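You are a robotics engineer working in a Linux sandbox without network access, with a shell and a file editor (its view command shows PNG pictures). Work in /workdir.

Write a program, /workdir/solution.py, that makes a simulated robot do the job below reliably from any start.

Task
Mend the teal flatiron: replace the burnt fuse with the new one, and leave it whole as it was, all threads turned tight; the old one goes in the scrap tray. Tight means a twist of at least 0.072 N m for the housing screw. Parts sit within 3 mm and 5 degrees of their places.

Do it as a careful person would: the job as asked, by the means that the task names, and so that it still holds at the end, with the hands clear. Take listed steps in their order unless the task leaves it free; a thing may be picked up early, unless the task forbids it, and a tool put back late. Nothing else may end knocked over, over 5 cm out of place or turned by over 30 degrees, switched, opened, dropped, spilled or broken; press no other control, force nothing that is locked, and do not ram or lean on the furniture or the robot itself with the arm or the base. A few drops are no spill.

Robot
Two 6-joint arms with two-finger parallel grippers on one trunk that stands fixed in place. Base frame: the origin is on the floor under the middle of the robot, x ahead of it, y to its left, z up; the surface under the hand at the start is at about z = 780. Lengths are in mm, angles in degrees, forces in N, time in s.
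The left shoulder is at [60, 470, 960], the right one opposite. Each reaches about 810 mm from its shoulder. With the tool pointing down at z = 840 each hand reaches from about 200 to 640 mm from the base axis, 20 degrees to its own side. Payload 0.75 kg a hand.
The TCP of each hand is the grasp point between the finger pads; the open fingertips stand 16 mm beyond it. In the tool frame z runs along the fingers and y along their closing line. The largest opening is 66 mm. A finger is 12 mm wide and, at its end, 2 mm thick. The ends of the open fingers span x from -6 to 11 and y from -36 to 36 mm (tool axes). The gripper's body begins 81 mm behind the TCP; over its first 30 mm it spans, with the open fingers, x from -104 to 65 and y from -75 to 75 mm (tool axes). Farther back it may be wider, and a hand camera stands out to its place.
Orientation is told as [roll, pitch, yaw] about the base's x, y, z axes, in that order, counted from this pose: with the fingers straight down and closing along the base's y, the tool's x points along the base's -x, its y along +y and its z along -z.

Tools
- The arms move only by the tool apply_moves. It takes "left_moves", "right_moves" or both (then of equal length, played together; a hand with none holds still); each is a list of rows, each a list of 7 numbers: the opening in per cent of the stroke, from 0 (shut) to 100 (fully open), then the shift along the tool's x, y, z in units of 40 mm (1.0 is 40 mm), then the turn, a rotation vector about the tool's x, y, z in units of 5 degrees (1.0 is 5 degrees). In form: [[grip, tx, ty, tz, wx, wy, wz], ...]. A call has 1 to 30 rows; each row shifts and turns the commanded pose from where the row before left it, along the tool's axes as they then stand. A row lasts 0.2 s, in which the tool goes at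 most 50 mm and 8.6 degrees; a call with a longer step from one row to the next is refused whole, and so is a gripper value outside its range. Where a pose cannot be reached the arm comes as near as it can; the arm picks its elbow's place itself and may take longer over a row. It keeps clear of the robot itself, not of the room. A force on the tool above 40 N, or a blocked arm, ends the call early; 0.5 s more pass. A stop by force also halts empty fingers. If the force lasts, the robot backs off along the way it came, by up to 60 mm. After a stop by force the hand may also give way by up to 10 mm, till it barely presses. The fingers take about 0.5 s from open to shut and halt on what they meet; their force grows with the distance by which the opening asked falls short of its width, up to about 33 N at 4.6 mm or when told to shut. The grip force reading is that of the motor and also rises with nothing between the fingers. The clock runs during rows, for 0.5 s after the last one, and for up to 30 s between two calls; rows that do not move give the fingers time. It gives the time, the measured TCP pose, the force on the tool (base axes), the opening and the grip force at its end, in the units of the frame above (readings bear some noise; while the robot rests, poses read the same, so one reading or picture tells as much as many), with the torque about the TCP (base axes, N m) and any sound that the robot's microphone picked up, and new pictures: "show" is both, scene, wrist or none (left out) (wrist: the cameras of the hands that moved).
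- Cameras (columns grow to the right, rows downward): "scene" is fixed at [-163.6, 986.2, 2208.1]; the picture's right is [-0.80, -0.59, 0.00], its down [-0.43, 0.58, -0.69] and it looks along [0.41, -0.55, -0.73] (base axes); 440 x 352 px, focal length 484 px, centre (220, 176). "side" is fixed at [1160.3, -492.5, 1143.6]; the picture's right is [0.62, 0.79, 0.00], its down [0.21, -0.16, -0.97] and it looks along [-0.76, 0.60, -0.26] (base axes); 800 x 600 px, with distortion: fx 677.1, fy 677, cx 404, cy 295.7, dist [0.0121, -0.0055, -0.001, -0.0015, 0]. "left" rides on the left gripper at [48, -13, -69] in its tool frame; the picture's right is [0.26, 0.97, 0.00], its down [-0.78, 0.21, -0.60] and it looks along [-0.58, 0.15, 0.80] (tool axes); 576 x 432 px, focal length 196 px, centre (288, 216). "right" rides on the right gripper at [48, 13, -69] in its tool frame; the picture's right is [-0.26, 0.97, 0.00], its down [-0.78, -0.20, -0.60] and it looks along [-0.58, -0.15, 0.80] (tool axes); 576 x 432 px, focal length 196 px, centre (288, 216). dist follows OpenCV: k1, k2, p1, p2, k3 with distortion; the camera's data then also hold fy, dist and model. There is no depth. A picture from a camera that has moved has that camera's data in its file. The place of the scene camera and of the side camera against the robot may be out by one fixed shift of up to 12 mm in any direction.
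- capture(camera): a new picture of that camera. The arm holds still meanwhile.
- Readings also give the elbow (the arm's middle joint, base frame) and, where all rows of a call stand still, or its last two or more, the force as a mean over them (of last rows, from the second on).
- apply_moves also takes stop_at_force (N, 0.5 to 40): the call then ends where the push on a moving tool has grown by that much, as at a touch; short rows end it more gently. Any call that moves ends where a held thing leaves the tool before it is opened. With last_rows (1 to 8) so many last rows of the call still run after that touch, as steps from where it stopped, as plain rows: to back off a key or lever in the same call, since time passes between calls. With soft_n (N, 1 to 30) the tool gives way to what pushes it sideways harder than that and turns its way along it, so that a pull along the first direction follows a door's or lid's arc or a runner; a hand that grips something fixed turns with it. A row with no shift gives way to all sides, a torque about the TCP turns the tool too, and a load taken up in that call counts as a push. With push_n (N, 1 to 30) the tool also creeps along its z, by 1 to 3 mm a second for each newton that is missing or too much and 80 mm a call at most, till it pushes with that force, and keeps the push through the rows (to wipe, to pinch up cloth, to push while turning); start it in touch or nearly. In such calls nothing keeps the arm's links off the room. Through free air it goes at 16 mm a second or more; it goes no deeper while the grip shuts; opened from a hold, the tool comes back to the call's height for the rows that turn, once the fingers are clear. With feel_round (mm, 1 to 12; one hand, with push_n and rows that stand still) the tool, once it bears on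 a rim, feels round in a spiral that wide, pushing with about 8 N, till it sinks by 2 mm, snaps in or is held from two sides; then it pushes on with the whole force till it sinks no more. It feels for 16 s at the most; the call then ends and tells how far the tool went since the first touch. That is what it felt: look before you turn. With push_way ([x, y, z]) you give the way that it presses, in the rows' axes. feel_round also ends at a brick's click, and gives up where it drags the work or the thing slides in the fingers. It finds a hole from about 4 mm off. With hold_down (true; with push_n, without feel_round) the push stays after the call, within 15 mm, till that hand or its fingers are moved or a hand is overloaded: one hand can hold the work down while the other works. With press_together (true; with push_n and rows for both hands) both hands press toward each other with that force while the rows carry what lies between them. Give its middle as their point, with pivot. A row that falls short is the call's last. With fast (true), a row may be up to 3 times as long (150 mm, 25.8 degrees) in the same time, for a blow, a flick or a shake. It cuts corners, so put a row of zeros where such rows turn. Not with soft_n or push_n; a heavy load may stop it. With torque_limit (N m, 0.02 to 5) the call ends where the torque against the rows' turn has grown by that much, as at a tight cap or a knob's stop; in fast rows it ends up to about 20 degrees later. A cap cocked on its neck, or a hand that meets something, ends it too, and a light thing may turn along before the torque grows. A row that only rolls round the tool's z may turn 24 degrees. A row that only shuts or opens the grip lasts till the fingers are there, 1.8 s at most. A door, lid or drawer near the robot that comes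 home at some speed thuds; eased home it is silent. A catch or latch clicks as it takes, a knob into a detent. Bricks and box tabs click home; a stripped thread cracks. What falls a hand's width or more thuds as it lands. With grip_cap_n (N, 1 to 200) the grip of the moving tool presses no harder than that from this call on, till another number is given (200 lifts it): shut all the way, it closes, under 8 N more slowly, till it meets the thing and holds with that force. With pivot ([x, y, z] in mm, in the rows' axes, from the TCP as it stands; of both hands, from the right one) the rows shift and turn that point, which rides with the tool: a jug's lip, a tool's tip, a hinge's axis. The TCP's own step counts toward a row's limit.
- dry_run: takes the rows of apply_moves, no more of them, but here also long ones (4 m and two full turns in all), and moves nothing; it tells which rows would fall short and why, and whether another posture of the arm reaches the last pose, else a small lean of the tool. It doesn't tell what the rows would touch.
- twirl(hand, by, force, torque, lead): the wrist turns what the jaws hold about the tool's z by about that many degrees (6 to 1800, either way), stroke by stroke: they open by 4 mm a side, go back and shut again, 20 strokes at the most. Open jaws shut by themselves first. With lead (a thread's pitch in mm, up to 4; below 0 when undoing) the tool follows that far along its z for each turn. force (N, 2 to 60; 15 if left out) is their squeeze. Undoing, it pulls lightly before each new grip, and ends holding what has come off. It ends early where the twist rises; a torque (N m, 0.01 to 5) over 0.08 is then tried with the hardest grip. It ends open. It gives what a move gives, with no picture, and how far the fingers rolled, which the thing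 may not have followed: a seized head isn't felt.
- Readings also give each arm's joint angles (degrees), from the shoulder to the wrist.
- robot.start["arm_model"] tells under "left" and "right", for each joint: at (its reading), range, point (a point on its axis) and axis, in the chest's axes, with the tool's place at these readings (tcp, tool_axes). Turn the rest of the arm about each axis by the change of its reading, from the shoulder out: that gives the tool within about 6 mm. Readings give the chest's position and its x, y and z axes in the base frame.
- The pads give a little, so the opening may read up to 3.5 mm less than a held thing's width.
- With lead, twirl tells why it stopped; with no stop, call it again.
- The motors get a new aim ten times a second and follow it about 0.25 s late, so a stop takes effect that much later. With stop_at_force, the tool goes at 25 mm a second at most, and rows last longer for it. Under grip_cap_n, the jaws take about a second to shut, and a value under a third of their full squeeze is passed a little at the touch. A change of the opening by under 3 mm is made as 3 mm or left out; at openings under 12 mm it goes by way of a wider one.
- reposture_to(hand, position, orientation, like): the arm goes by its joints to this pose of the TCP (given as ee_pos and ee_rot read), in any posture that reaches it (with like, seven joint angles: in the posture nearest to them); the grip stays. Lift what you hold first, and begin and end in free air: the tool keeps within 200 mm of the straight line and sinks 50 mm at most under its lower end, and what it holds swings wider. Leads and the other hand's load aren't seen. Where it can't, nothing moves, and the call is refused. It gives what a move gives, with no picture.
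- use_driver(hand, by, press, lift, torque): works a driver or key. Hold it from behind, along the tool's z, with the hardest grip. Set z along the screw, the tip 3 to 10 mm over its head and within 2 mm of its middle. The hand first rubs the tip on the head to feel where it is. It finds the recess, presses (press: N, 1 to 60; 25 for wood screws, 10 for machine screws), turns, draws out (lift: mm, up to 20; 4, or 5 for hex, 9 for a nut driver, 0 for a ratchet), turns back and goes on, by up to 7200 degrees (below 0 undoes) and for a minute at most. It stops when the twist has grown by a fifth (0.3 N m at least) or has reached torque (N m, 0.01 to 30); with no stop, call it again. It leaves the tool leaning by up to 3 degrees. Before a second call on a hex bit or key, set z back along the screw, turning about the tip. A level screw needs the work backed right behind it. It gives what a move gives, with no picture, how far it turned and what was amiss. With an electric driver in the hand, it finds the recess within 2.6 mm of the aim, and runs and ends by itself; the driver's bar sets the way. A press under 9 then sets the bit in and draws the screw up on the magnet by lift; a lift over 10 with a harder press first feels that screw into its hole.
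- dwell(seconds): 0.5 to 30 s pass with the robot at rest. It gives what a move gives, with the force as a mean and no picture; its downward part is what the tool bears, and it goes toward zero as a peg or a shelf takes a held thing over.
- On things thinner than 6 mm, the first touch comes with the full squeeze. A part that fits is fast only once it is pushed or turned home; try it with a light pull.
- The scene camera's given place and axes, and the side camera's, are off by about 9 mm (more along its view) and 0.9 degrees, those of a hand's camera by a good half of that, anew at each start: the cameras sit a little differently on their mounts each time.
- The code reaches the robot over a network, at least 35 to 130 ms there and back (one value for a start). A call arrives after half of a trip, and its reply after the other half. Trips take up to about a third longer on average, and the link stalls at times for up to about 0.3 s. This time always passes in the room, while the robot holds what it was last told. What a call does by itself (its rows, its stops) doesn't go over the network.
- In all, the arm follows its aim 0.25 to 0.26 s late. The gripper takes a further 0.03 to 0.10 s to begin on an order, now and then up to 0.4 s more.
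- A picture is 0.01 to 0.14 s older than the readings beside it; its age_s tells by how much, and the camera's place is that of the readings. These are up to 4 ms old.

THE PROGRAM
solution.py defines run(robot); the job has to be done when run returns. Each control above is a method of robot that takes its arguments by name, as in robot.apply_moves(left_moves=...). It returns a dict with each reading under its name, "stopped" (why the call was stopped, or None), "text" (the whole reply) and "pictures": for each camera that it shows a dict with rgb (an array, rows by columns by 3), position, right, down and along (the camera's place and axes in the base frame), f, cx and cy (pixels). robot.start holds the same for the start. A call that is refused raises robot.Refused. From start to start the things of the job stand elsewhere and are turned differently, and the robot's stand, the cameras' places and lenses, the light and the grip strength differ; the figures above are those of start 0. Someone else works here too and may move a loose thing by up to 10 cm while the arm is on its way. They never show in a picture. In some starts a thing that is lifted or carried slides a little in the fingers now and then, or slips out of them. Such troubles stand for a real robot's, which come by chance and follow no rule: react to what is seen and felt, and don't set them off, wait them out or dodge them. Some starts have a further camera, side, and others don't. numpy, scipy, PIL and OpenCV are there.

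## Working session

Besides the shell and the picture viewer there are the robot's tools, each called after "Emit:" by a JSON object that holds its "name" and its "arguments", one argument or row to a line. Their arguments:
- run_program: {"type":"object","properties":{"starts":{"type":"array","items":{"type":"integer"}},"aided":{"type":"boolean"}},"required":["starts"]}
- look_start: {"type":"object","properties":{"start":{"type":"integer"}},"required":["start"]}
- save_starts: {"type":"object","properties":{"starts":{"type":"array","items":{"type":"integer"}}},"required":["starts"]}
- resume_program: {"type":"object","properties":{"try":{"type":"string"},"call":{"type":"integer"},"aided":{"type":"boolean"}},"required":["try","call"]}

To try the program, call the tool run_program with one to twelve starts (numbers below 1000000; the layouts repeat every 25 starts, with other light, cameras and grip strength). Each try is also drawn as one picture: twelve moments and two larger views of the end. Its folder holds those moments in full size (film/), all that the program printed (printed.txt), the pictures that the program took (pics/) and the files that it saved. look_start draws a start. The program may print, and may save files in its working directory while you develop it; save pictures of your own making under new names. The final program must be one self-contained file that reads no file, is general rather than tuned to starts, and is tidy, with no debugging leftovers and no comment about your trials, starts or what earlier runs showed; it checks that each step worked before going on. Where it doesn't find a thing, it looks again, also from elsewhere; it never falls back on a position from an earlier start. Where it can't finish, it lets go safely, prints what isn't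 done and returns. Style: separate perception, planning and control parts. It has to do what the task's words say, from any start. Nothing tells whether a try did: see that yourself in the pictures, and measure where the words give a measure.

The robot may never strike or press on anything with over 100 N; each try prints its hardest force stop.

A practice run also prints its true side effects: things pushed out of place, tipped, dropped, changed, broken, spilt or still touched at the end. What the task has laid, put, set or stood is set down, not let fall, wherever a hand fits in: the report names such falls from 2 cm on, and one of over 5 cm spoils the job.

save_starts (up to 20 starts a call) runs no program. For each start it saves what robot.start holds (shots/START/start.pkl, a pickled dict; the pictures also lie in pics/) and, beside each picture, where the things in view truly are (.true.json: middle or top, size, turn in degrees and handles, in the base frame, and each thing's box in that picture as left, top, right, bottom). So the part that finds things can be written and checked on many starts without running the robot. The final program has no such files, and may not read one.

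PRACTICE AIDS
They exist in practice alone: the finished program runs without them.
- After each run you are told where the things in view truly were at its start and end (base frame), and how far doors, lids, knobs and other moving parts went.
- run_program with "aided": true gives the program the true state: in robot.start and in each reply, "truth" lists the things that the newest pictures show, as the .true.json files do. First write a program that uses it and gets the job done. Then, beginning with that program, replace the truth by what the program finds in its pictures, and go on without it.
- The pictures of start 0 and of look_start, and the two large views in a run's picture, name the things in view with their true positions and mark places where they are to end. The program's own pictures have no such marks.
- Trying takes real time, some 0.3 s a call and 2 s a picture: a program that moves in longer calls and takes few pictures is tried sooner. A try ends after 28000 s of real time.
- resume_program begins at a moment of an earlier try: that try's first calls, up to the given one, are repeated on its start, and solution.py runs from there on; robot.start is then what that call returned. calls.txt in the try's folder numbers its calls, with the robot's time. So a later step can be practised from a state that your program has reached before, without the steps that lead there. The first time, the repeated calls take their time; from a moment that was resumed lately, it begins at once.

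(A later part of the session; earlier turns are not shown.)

```bash
cd /workdir; wc -l src/*.py; ls dev bak
```

```text
   127 src/a_geometry.py
    43 src/b_calib.py
   189 src/c_shapes.py
   440 src/c_vision.py
   426 src/d_plan.py
   210 src/e_arm.py
   694 src/f_job.py
  2129 total
bak:
00
01
02
03
04
05

dev:
allplans.sh
an2.py
an3.py
an4.py
an5.py
an6.py
an7.py
an8.py
b_cand.py
build.sh
cal5.py
chart.py
e1.py
e10.py
e11.py
e12.py
e13.py
e14.py
e15.py
e16.py
e17.py
e18.py
e19.py
e2.py
e20.py
e21.py
e22.py
e23.py
e24.py
e25.py
e26.py
e27.py
e28.py
e29.py
e3.py
e30.py
e31.py
e32.py
e33.py
e34.py
e35.py
e36.py
e37.py
e38.py
e39.py
e4.py
e40.py
e41.py
e42.py
e43.py
e44.py
e45.py
e46.py
e5.py
e6.py
e7.py
e8.py
e9.py
ed.py
fitcal.py
fitdims.py
fitted.py
kin.py
last.sh
lg.sh
lib.py
mk.sh
mk2.sh
mock.py
mockx.sh
mont.py
old_control.py
plans.py
rect.py
rv.py
sfm.py
sl.sh
sl2.sh
strk.py
sysid.py
t1.py
t2.py
t3.py
t4.py
tmp.py
tr.py
trace.py
turns.py
vis.py
vt.py
x2.py
xlib.py
```

```bash
cd /workdir; cat src/f_job.py | head -520
```

```text
class Job:
    """The steps of the repair."""

    TRIES = 5
    THREAD, PITCH = 6.15, 0.8
    STROKE_OPENING, LIGHT_GRIP, WIDE_OPENING = 13.5, 5.5, 28.0
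    HEAVY = 7.3

    def __init__(self, robot):
        self.arms = [Arm(robot, side) for side in ("left", "right")]
        self.parts = iron_parts()
        whole = [SOLEPLATE, BURNT_FUSE, SKIRT, TANK, HOUSING, *HEADS.values(), NEEDLE, HEEL]
        self.bench = Bench(Thing(whole, frame((430, 60, 790)), "iron"))
        self.iron, self.tray = self.bench.iron, Thing([TRAY], np.eye(4), "scrap tray")
        self.planner = Planner(self.bench, self.arms)
        self.at_work = list(self.arms)
        self.held = self.grip = self.helper = None
        self.out = dict.fromkeys(SCREWS, 0.0)

    def steps(self):
        heel, housing, tank, skirt, old, new, needle = self.parts.values()
        return [
            ("find the iron, the new fuse and the scrap tray", self.survey),
            ("take the heel rest off", lambda: self.take_off(heel, [housing, tank, skirt])),
            ("free the needle", lambda: self.free_needle(needle)),
            ("undo the nose screw", lambda: self.undo("nose")),
            ("undo the rear screw", lambda: self.undo("rear")),
            ("take the housing off", lambda: self.open_up(housing, [tank, skirt])),
            ("take the tank off", lambda: self.take_off(tank, [skirt])),
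            ("take the skirt off", lambda: self.take_off(skirt, [])),
            ("put the burnt fuse in the scrap tray", lambda: self.scrap(old)),
            ("fit the new fuse", lambda: self.put_on(new)),
            ("put the skirt on", lambda: self.put_on(skirt)),
            ("put the tank on", lambda: self.put_on(tank)),
            ("put the housing on", lambda: self.put_on(housing)),
            ("turn the nose screw tight", lambda: self.do_up("nose")),
            ("turn the rear screw tight", lambda: self.do_up("rear")),
            ("push the needle home", lambda: self.seat_needle(needle)),
            ("put the heel rest on", lambda: self.put_on(heel))]

    def run(self):
        steps = self.steps()
        try:
            while steps:
                self.attempt(steps[0][1])
                steps.pop(0)
        except (Stuck, self.arms[0].robot.Refused) as trouble:
            print("Stopped:", trouble)
            print("Not done:", "; ".join(name for name, _ in steps))
        try:
            self.let_go()
            self.use(None)
        except (Mishap, Stuck) as trouble:
            print("The hands are not at rest:", trouble)

    def attempt(self, step):
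        for tries_left in range(self.TRIES)[::-1]:
            try:
                self.let_go()
                return step()
            except Mishap as mishap:
                if not tries_left:
                    raise Stuck(mishap)

    # Moving

    def use(self, arm):
        """Sends the other arm to rest, unless it holds the iron."""
        for other in [other for other in self.at_work if other not in (arm, self.helper)]:
            self.travel(other, rest_pose(other))
            self.at_work.remove(other)
        if arm and arm not in self.at_work:
            self.at_work.append(arm)

    def travel(self, arm, goal):
        carrying = self.held and self.grip.arm is arm
        path = self.planner.route(arm, goal, *((self.held, self.grip.pose) if carrying else ()))
        if path is None:
            raise Mishap("no clear way for the %s hand" % arm.side)
        self.check(arm, arm.follow(path))
        arm.resync()

    def check(self, arm, stopped=None):
        """Makes sure that a move went through and that what is carried is still there."""
        if self.held and self.grip.arm is arm:
            self.held.pose = arm.pose @ inverse(self.grip.pose)
            if arm.gap < self.grip.hold.width - 4:
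                self.lost()
        if stopped:
            arm.resync()
            raise Mishap(stopped)

    def lost(self):
        part, arm = self.held, self.grip.arm
        self.held = None
        part.pose = self.bench.laid(part, part.place, heading(part.pose))
        arm.resync()
        raise Mishap("the %s slipped from the fingers" % part.name)

    def back_off(self, arm, height=45):
        arm.resync()
        self.check(arm, arm.line(within_reach(arm, raised(arm.pose, height)), 12))

    # Looking

    def look(self, arm, pose=None):
        if pose is not None:
            self.use(arm)
            self.travel(arm, pose)
        view = arm.view()
        arm.gains = arm.gains * view.balance(self.bench.board, self.bench.others())
        return view

    def chart(self, arm, pose):
        """Looks from a pose with the hand wide open, and notes where the board is bare."""
        arm.opening = arm.STROKE
        view = self.look(arm, pose)
        self.bench.map.update(view, self.bench.others())
        return view

    def overviews(self, points):
        """Views from above of one point after another."""
        for point, turned in points:
            for arm in self.planner.nearest_first(point):
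                pose = self.planner.overview(arm, point, turned=turned)
                if pose is not None:
                    yield self.chart(arm, pose)
                    break

    def search(self, thing, near, spread=70.0):
        """Looks for a thing round a place, and then farther and farther from it."""
        def wanted(places):
            return 1 / (1 + (np.linalg.norm(places - near, axis=1) / spread) ** 4)

        for arm, pose, point in itertools.islice(self.planner.lookouts(wanted, 170, self.at_work), 12):
            view = self.chart(arm, pose)
            guess = thing.at(self.bench.laid(thing, point, 0))
            found = candidates([view], guess, self.bench.board, self.bench.others(thing), 170, thing.headings)
            for score, pose in found[:2]:
                if score > max(0.35, 0.8 * found[0][0]) and self.inspect(thing, pose):
                    return
        raise Stuck("the %s is nowhere to be seen" % thing.name)

    def inspect(self, thing, pose):
        """Looks from close by whether a thing lies about at a pose."""
        known, thing.pose = thing.pose, pose
        for arm, pose in self.planner.close_ups(thing, self.at_work)[:1]:
            if self.bench.seek(thing, [self.look(arm, pose)], 25, thing.headings):
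                return True
        thing.pose = known
        return False

    def locate(self, thing, arm, tool, opening):
        """Looks at a thing from over the pose at which the hand is to work on it."""
        before, arm.opening = thing.pose, opening
        pose = self.planner.vantage(arm, thing, tool, opening)
        if pose is None:
            raise Mishap("no place to look from")
        view = self.look(arm, pose)
        if not (self.bench.confirm(thing, [view]) or self.bench.seek(thing, [view], 40, range(-24, 25, 8))):
            self.search(thing, thing.place)
            raise Mishap("the %s was not where it had been" % thing.name)
        if np.linalg.norm(thing.place - apply(before, thing.middle)) > 9 or abs(offset(before, thing.pose)[5]) > 7:
            raise Mishap("the %s has moved" % thing.name)

    def survey(self):
        for arm in self.arms:
            arm.resync()
        self.find_iron()
        views = [view for arm in self.at_work + [arm for arm in self.arms if arm not in self.at_work]
                 for view in self.calibrate(arm)]
        for view in views:
            self.bench.map.update(view, [self.iron])
        self.bench.loose = []
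        for thing in (self.tray, self.parts["new fuse"]):
            self.search(thing, apply(self.bench.board.pose, (-200, -50, 0)), 170)
            self.bench.loose.append(thing)

    def find_iron(self):
        for x, y in ((430, 90), (430, -90), (450, 300), (450, -300), (560, 120), (560, -120), (300, 0)):
            point = np.array([x, y, 800.0])
            arm = self.planner.nearest_first(point)[0]
            self.use(arm)
            self.iron.pose = self.bench.board.pose = frame((x, y, 790))
            for radius in (220, 70):
                pose = within_reach(arm, aimed(point, 270, 22, bearing(arm, point)))
                self.check(arm, arm.line(pose, 30))
                view = arm.view()
                view.balance(self.bench.board, [self.iron])
                if not self.bench.seek(self.iron, [view], radius, spread=Bench.UNSURE, reaches=Bench.FAR):
                    break
                point = self.iron.place * (1, 1, 0) + (0, 0, 800)
                self.iron.pose = self.bench.laid(self.iron, point, heading(self.iron.pose))
            else:
                self.bench.board.pose = self.iron.pose
                return
        raise Stuck("the iron is nowhere to be seen")

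    def calibrate(self, arm):
        """Learns an arm's errors from views of the iron, the board and its own fingers."""
        first = not any(other.calibration.values.any() for other in self.arms)
        board, iron, views, found = self.bench.board, self.iron, [], []
        free = (15, 15, 8, 0.01, 0.01, 4) if first else (0.01,) * 6
        for k, pose in enumerate(self.planner.calibration_poses(arm, 8)):
            arm.opening = (66.0, 36.0, 66.0, 16.0)[k % 4]
            view, known = self.look(arm, pose), iron.pose
            if self.bench.seek(iron, [view], 50, (-6, 0, 6), Bench.UNSURE, Bench.FAR):
                views.append(view)
                found += self.bench.sighting(iron, [view], Bench.UNSURE, reaches=(3, 2)).outlines
                iron.pose = known
                calibrate(arm.calibration, [found], [], [iron], [free], 30)
                calibrate(arm.calibration, [found], [], [iron], [free], 3)
                board.pose = iron.pose if first else board.pose
        if len(views) < 5:
            raise Mishap("too few views of the iron")
        for reach, finger_reach in ((8, 14), (6, 10), (4, 6), (3, 4), (2, 3), (2, 2)):
            outlines = [[Outline(view, thing, [other] + view.fingers).search(reach) for view in views]
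                        for thing, other in ((iron, board), (board, iron))]
            fingers = [(Outline(view, view.fingers[k], [view.fingers[1 - k]]).search(finger_reach), k)
                       for view in views for k in (0, 1)]
            calibrate(arm.calibration, outlines, fingers, [iron, board], [free, free], 0.5 * finger_reach)
            if first:
                board.pose = raised(board.pose, iron.pose[2, 3] - board.pose[2, 3])
        if self.bench.sighting(iron, views, (0.01,) * 6, reaches=(2,)).quality < 0.6:
            raise Mishap("the views of the iron do not agree")
        arm.doubt = 0.0
        return views

    # Taking and putting

    def pick(self, part, grip):
        """Grips a part where it lies or sits and lifts it clear."""
        if part in self.bench.loose:
            self.close_on(part, grip)
            self.held, self.grip = part, grip
            return self.back_off(grip.arm, self.planner.LIFT[0, 2])
        with self.steadied(grip):
            self.close_on(self.iron, grip)
            self.draw_out(part, grip)

    @contextlib.contextmanager
    def steadied(self, grip):
        """Has the other hand hold the iron down meanwhile, if the grip calls for it."""
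        if grip.helper is None:
            yield
            return
        arm, tool = grip.helper
        self.locate(self.iron, arm, self.iron.pose @ tool, 20)
        tool, arm.opening = self.iron.pose @ tool, 0.0
        try:
            self.check(arm, arm.line(raised(tool, 30)))
            self.check(arm, arm.line(raised(tool, 10), 6))
            height, bears = arm.sink(tool, beyond=7, step=4, bearing=8, free=0.0)
            if not bears or abs(height) > 5:
                raise Mishap("the %s hand does not get to hold the iron" % arm.side)
            self.helper, self.bench.hands = arm, [Thing([OTHER_HAND], arm.pose)]
            yield
        finally:
            self.helper, self.bench.hands = None, []
            self.back_off(arm)
            self.use(grip.arm)

    def draw_out(self, part, grip):
        """Lifts a gripped part out of the iron; puts it back if the iron hangs on it."""
        arm, start = grip.arm, grip.arm.pose
        part.pose = self.iron.pose
        self.iron.shapes = [shape for shape in self.iron.shapes if shape not in part.shapes]
        self.bench.loose.append(part)
        self.held, self.grip = part, grip
        self.check(arm, arm.line(raised(start, 20), 3))
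        caught = BURNT_FUSE in part.shapes and not arm.popped
        if HOUSING in part.shapes:
            self.weigh_up()
            caught = np.linalg.norm(offset(grip.pose, self.grip.pose)[3:]) > 4
        for shift in self.planner.way_out(part):
            if not caught and arm.force[2] > -self.HEAVY:
                self.check(arm, arm.line(shifted(start, shift), 5))
        if caught or arm.force[2] < -self.HEAVY:
            arm.sink(start, step=5, free=0.0)
            self.leave_in_seat()
            raise Caught("the %s does not come free" % part.name)

    def leave_in_seat(self):
        part = self.held
        self.release()
        self.bench.loose.remove(part)
        self.iron.shapes += part.shapes

    def recheck(self, arm, thing):
        if not self.bench.confirm(thing, [self.look(arm)], Bench.CLOSE):
            self.back_off(arm, 25)
            raise Mishap("the %s is not where it was" % thing.name)

    def close_on(self, thing, grip):
        arm, hold = grip.arm, grip.hold
        arm.sounds = ""
        self.locate(thing, arm, thing.pose @ grip.pose, hold.opening)
        self.check(arm, arm.line(raised(thing.pose @ grip.pose, 30)))
        self.check(arm, arm.line(raised(thing.pose @ grip.pose, 18), 6))
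        self.recheck(arm, thing)
        tool = thing.pose @ grip.pose
        arm.settle(raised(tool, 18), 0.7, 3)
        height, _ = arm.sink(tool, step=6)
        if height < 2.5:
            arm.settle(tool, 0.5, 1.2, tries=4)
            arm.grip(0, 3)
            if abs(arm.gap - hold.width) < 2.5:
                return
            arm.grip(hold.opening)
        self.back_off(arm)
        raise Mishap("the fingers did not get hold")

    def weigh_up(self):
        """Measures how the held part lies in the fingers. Returns the view."""
        part, grip = self.held, self.grip
        self.check(grip.arm)
        view = self.look(grip.arm)
        closing = np.abs(grip.pose[:3, 1])
        spread = np.r_[3 - 2.3 * closing, 2 + 4 * closing]
        for scale, reaches in ((1, (8, 5, 3, 2)), (2.5, (20, 14, 9, 5, 3, 2))):
            seen = self.bench.sighting(part, [view], spread * scale, reaches=reaches, pivot=np.array(grip.hold.touch))
            if seen.quality > 0.5:
                part.pose = seen.pose
                self.grip = grip._replace(pose=inverse(seen.pose) @ view.tool)
                break
        return view

    def release(self):
        """Opens the fingers, draws the hand up and leaves the part where the hand had it."""
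        part, grip, arm = self.held, self.grip, self.grip.arm
        self.check(arm)
        self.held = None
        arm.resync()
        arm.grip(grip.hold.opening, 3)
        self.back_off(arm)

    def set_down(self, pose):
        """Stands the held part at a pose on the board or in the tray."""
        part, arm = self.held, self.grip.arm
        self.travel(arm, within_reach(arm, raised(pose, 48) @ self.grip.pose))
        self.weigh_up()
        tool = self.tool_for(pose)
        self.check(arm, arm.line(raised(tool, 16), 8))
        height, _ = arm.sink(tool, beyond=2.0, step=5, bearing=4)
        if height > 7:
            self.back_off(arm)
            raise Mishap("the spot for the %s is taken" % part.name)
        grip = self.grip
        self.release()
        part.pose = pose
        self.locate(part, arm, tool, grip.hold.opening)

    def tool_for(self, pose):
        """The tool's pose that brings the held part to a pose, or to its place if the arm cannot turn it so."""
        tool = pose @ self.grip.pose
        if reachable(self.grip.arm, raised(tool, 15), 604):
            return tool
        touch = np.array(self.grip.hold.touch)
        return pose @ frame(touch) @ frame(rotation=self.grip.rotation) @ frame(-apply(inverse(self.grip.pose), touch))

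    def let_go(self):
        """Stands what the hand still holds on the nearest free spot."""
        if self.held:
            part, grip = self.held, self.grip
            self.back_off(grip.arm, 20)
            spots = self.planner.spots(part, self.bench.others(part))
            for pose in sorted(spots, key=lambda spot: np.linalg.norm(offset(part.pose, spot))):
                if self.planner.can_hold(grip, part, pose, self.planner.LIFT, self.planner.obstacles(part)):
                    return self.set_down(pose)
            raise Stuck("no room to set the %s down" % part.name)

    def take_off(self, part, next_parts):
        if part in self.bench.loose:
            grip = self.any_grip(part)
            return self.locate(part, grip.arm, part.pose @ grip.pose, grip.hold.opening)
        later = [self.parts["burnt fuse"], self.parts["new fuse"]]
        move = self.planner.parking([part] + next_parts, later)
        if move:
            list(self.overviews([(apply(move.pose, part.middle), 0)]))
            move = self.planner.parking([part] + next_parts, later)
        if not move:
            list(self.overviews([(apply(self.bench.board.pose, (x, -60, 0)), 0) for x in (-250, 0, 250)]))
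            raise Mishap("no room for the " + part.name)
        self.pick(part, move.grip)
        self.set_down(move.pose)

    def open_up(self, housing, next_parts):
        """Takes the housing off; if a screw still holds it, both get some more turns."""
        for end in SCREWS:
            self.undo(end)
        try:
            self.take_off(housing, next_parts)
        except Caught:
            self.out = dict.fromkeys(SCREWS, self.THREAD - 0.5)
            raise

    def any_grip(self, part):
        grips = self.planner.first_grips(part)
        if not grips:
            raise Stuck("the %s is out of reach" % part.name)
        return grips[0]

    def bring(self, part, goals, way):
        """Gets a part into a grip that reaches one of its goals, by way of the board if need be."""
        for _ in range(3):
            move, direct = self.planner.carry(part, goals, way)
            if move is None:
                raise Mishap("no grip takes the %s to its place" % part.name)
            self.pick(part, move.grip)
            if direct:
                return move.pose
            self.set_down(move.pose)
        raise Mishap("the %s does not get within reach" % part.name)

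    def scrap(self, fuse):
        for view in self.overviews([(self.tray.place, 0)]):
            if not self.bench.confirm(self.tray, [view], (8, 8, 0.7, 0.3, 0.3, 6)):
                self.search(self.tray, self.tray.place)
        floor = self.tray.pose[2, 3] + TRAY_FLOOR
        goals = [self.bench.laid(fuse, self.tray.place, heading(self.tray.pose) + yaw, floor) for yaw in range(0, 360, 30)]
        self.set_down(self.bring(fuse, goals, self.planner.LIFT))

    def put_on(self, part):
        if part not in self.bench.loose:
            grip = self.any_grip(part)
            return self.locate(self.iron, grip.arm, self.iron.pose @ grip.pose, grip.hold.opening)
        way = self.planner.way_out(part)
        turned = inverse(self.iron.pose) @ self.bring(part, part.seats(self.iron.pose), way)
        arm = self.grip.arm
        self.travel(arm, shifted(self.iron.pose @ turned, way[-1] + (0, 0, 6)) @ self.grip.pose)
        for gate in part.gates:
            if not any(self.insert(part, gate, turned, aside) for aside in spiral(13)):
                self.check(arm, arm.line(shifted(self.iron.pose @ turned, way[-1]) @ self.grip.pose, 5))
                raise Mishap("the %s does not go in" % part.name)
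        tool = arm.pose
        self.leave_in_seat()
        self.locate(self.iron, arm, tool, self.grip.hold.opening)

    def insert(self, part, gate, turned, aside):
        """Lowers the held part through a gate, and after the last one into its seat. Returns whether it went."""
        arm = self.grip.arm
        seen = self.bench.sighting(self.iron, [self.weigh_up()], (1.5, 1.5, 0.5, 0.2, 0.2, 1))
        if seen.quality > 0.55 and seen.count > 60:
            self.iron.pose = seen.pose
        tool = self.tool_for(shifted(self.iron.pose @ turned, aside))
        focus = apply(inverse(self.grip.pose), gate.point)
        if arm.pose[2, 3] - tool[2, 3] > gate.height + 8:
            self.check(arm, arm.line(raised(tool, gate.height + 7), 4))
        self.check(arm, arm.thread(raised(tool, gate.height), focus, np.clip(70 / part.size, 0.25, 0.8)))
        arm.sounds = ""
        if gate is part.gates[-1]:
            height, bears = arm.sink(tool, beyond=4.0, bearing=6, focus=focus)
            self.check(arm)
            went = height < 3.5 and bears and self.snap_in(arm, part.snap)
        else:
            went = not arm.sink(raised(tool, gate.height - 11), focus=focus)[1] and self.needle_hangs()
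        if not went:
            arm.resync()
            self.check(arm, arm.line(raised(tool, gate.height + 9), 4))
        return went

    def snap_in(self, arm, force):
        """Pushes what is under the hand home, if it takes a push. Returns whether it is home."""
        for more in (0, 6, 12) if force else ():
            if "snap" not in arm.sounds:
                arm.press(force + more)
        return not force or "snap" in arm.sounds

    def needle_hangs(self):
        """Whether the needle hangs in the held housing, or stands on something and is pushed up."""
        view = self.weigh_up()
        housing = Thing([HOUSING], self.held.pose)
        down, up = (Sighting([view], Thing([NEEDLE], raised(housing.pose, rise)), [housing], (1.5, 1.5, 1.5, 2, 2, 0.1))
                    for rise in (0, 9))
        return down.count < 15 or down.quality > max(up.quality, 0.4)

    # The needle

    def free_needle(self, needle):
        """Pulls the needle out of its catch and leaves it in the housing."""
        self.any_grip(needle)
        grip = next(self.planner.steadied_first(needle, self.planner.first_grips(needle)))
        arm = grip.arm
        with self.steadied(grip):
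            self.close_on(self.iron, grip)
            tool = arm.pose
            self.check(arm, arm.line(raised(tool, 12), 3))
            free = arm.popped or grip.helper is not None and arm.force[2] > -5
            arm.sink(raised(tool, 3 * free), step=5)
            arm.grip(grip.hold.opening)
            self.back_off(arm)
        if not free:
            raise Mishap("the needle does not come free")
        self.iron.shapes = [LOOSE_NEEDLE if shape is NEEDLE else shape for shape in self.iron.shapes]
        self.parts["housing"].shapes = [HOUSING, LOOSE_NEEDLE]

    def seat_needle(self, needle):
        self.iron.shapes = [NEEDLE if shape is LOOSE_NEEDLE else shape for shape in self.iron.shapes]
        grip = self.any_grip(needle)
        arm = grip.arm
        self.locate(self.iron, arm, self.iron.pose @ grip.pose, 20)
        top = apply(self.iron.pose, (NEEDLE_X, 0, NEEDLE.high[2]))
        tool = frame(top, (self.iron.pose @ grip.pose)[:3, :3]) @ frame((-PAD_X, 0, -TIP_Z))
        arm.opening = 6.0
        self.check(arm, arm.line(raised(tool, 14), 10))
        arm.settle(raised(tool, 14), 0.8, 3)
        arm.sounds = ""
        height, _ = arm.sink(tool, beyond=4.0)
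        home = height < 6 and self.snap_in(arm, needle.snap)
        self.back_off(arm)
        if not home:
            raise Mishap("the needle does not snap home")

    # The screws

    def rise(self, end):
        return self.PITCH * np.clip(self.out[end], 0, self.THREAD)
```

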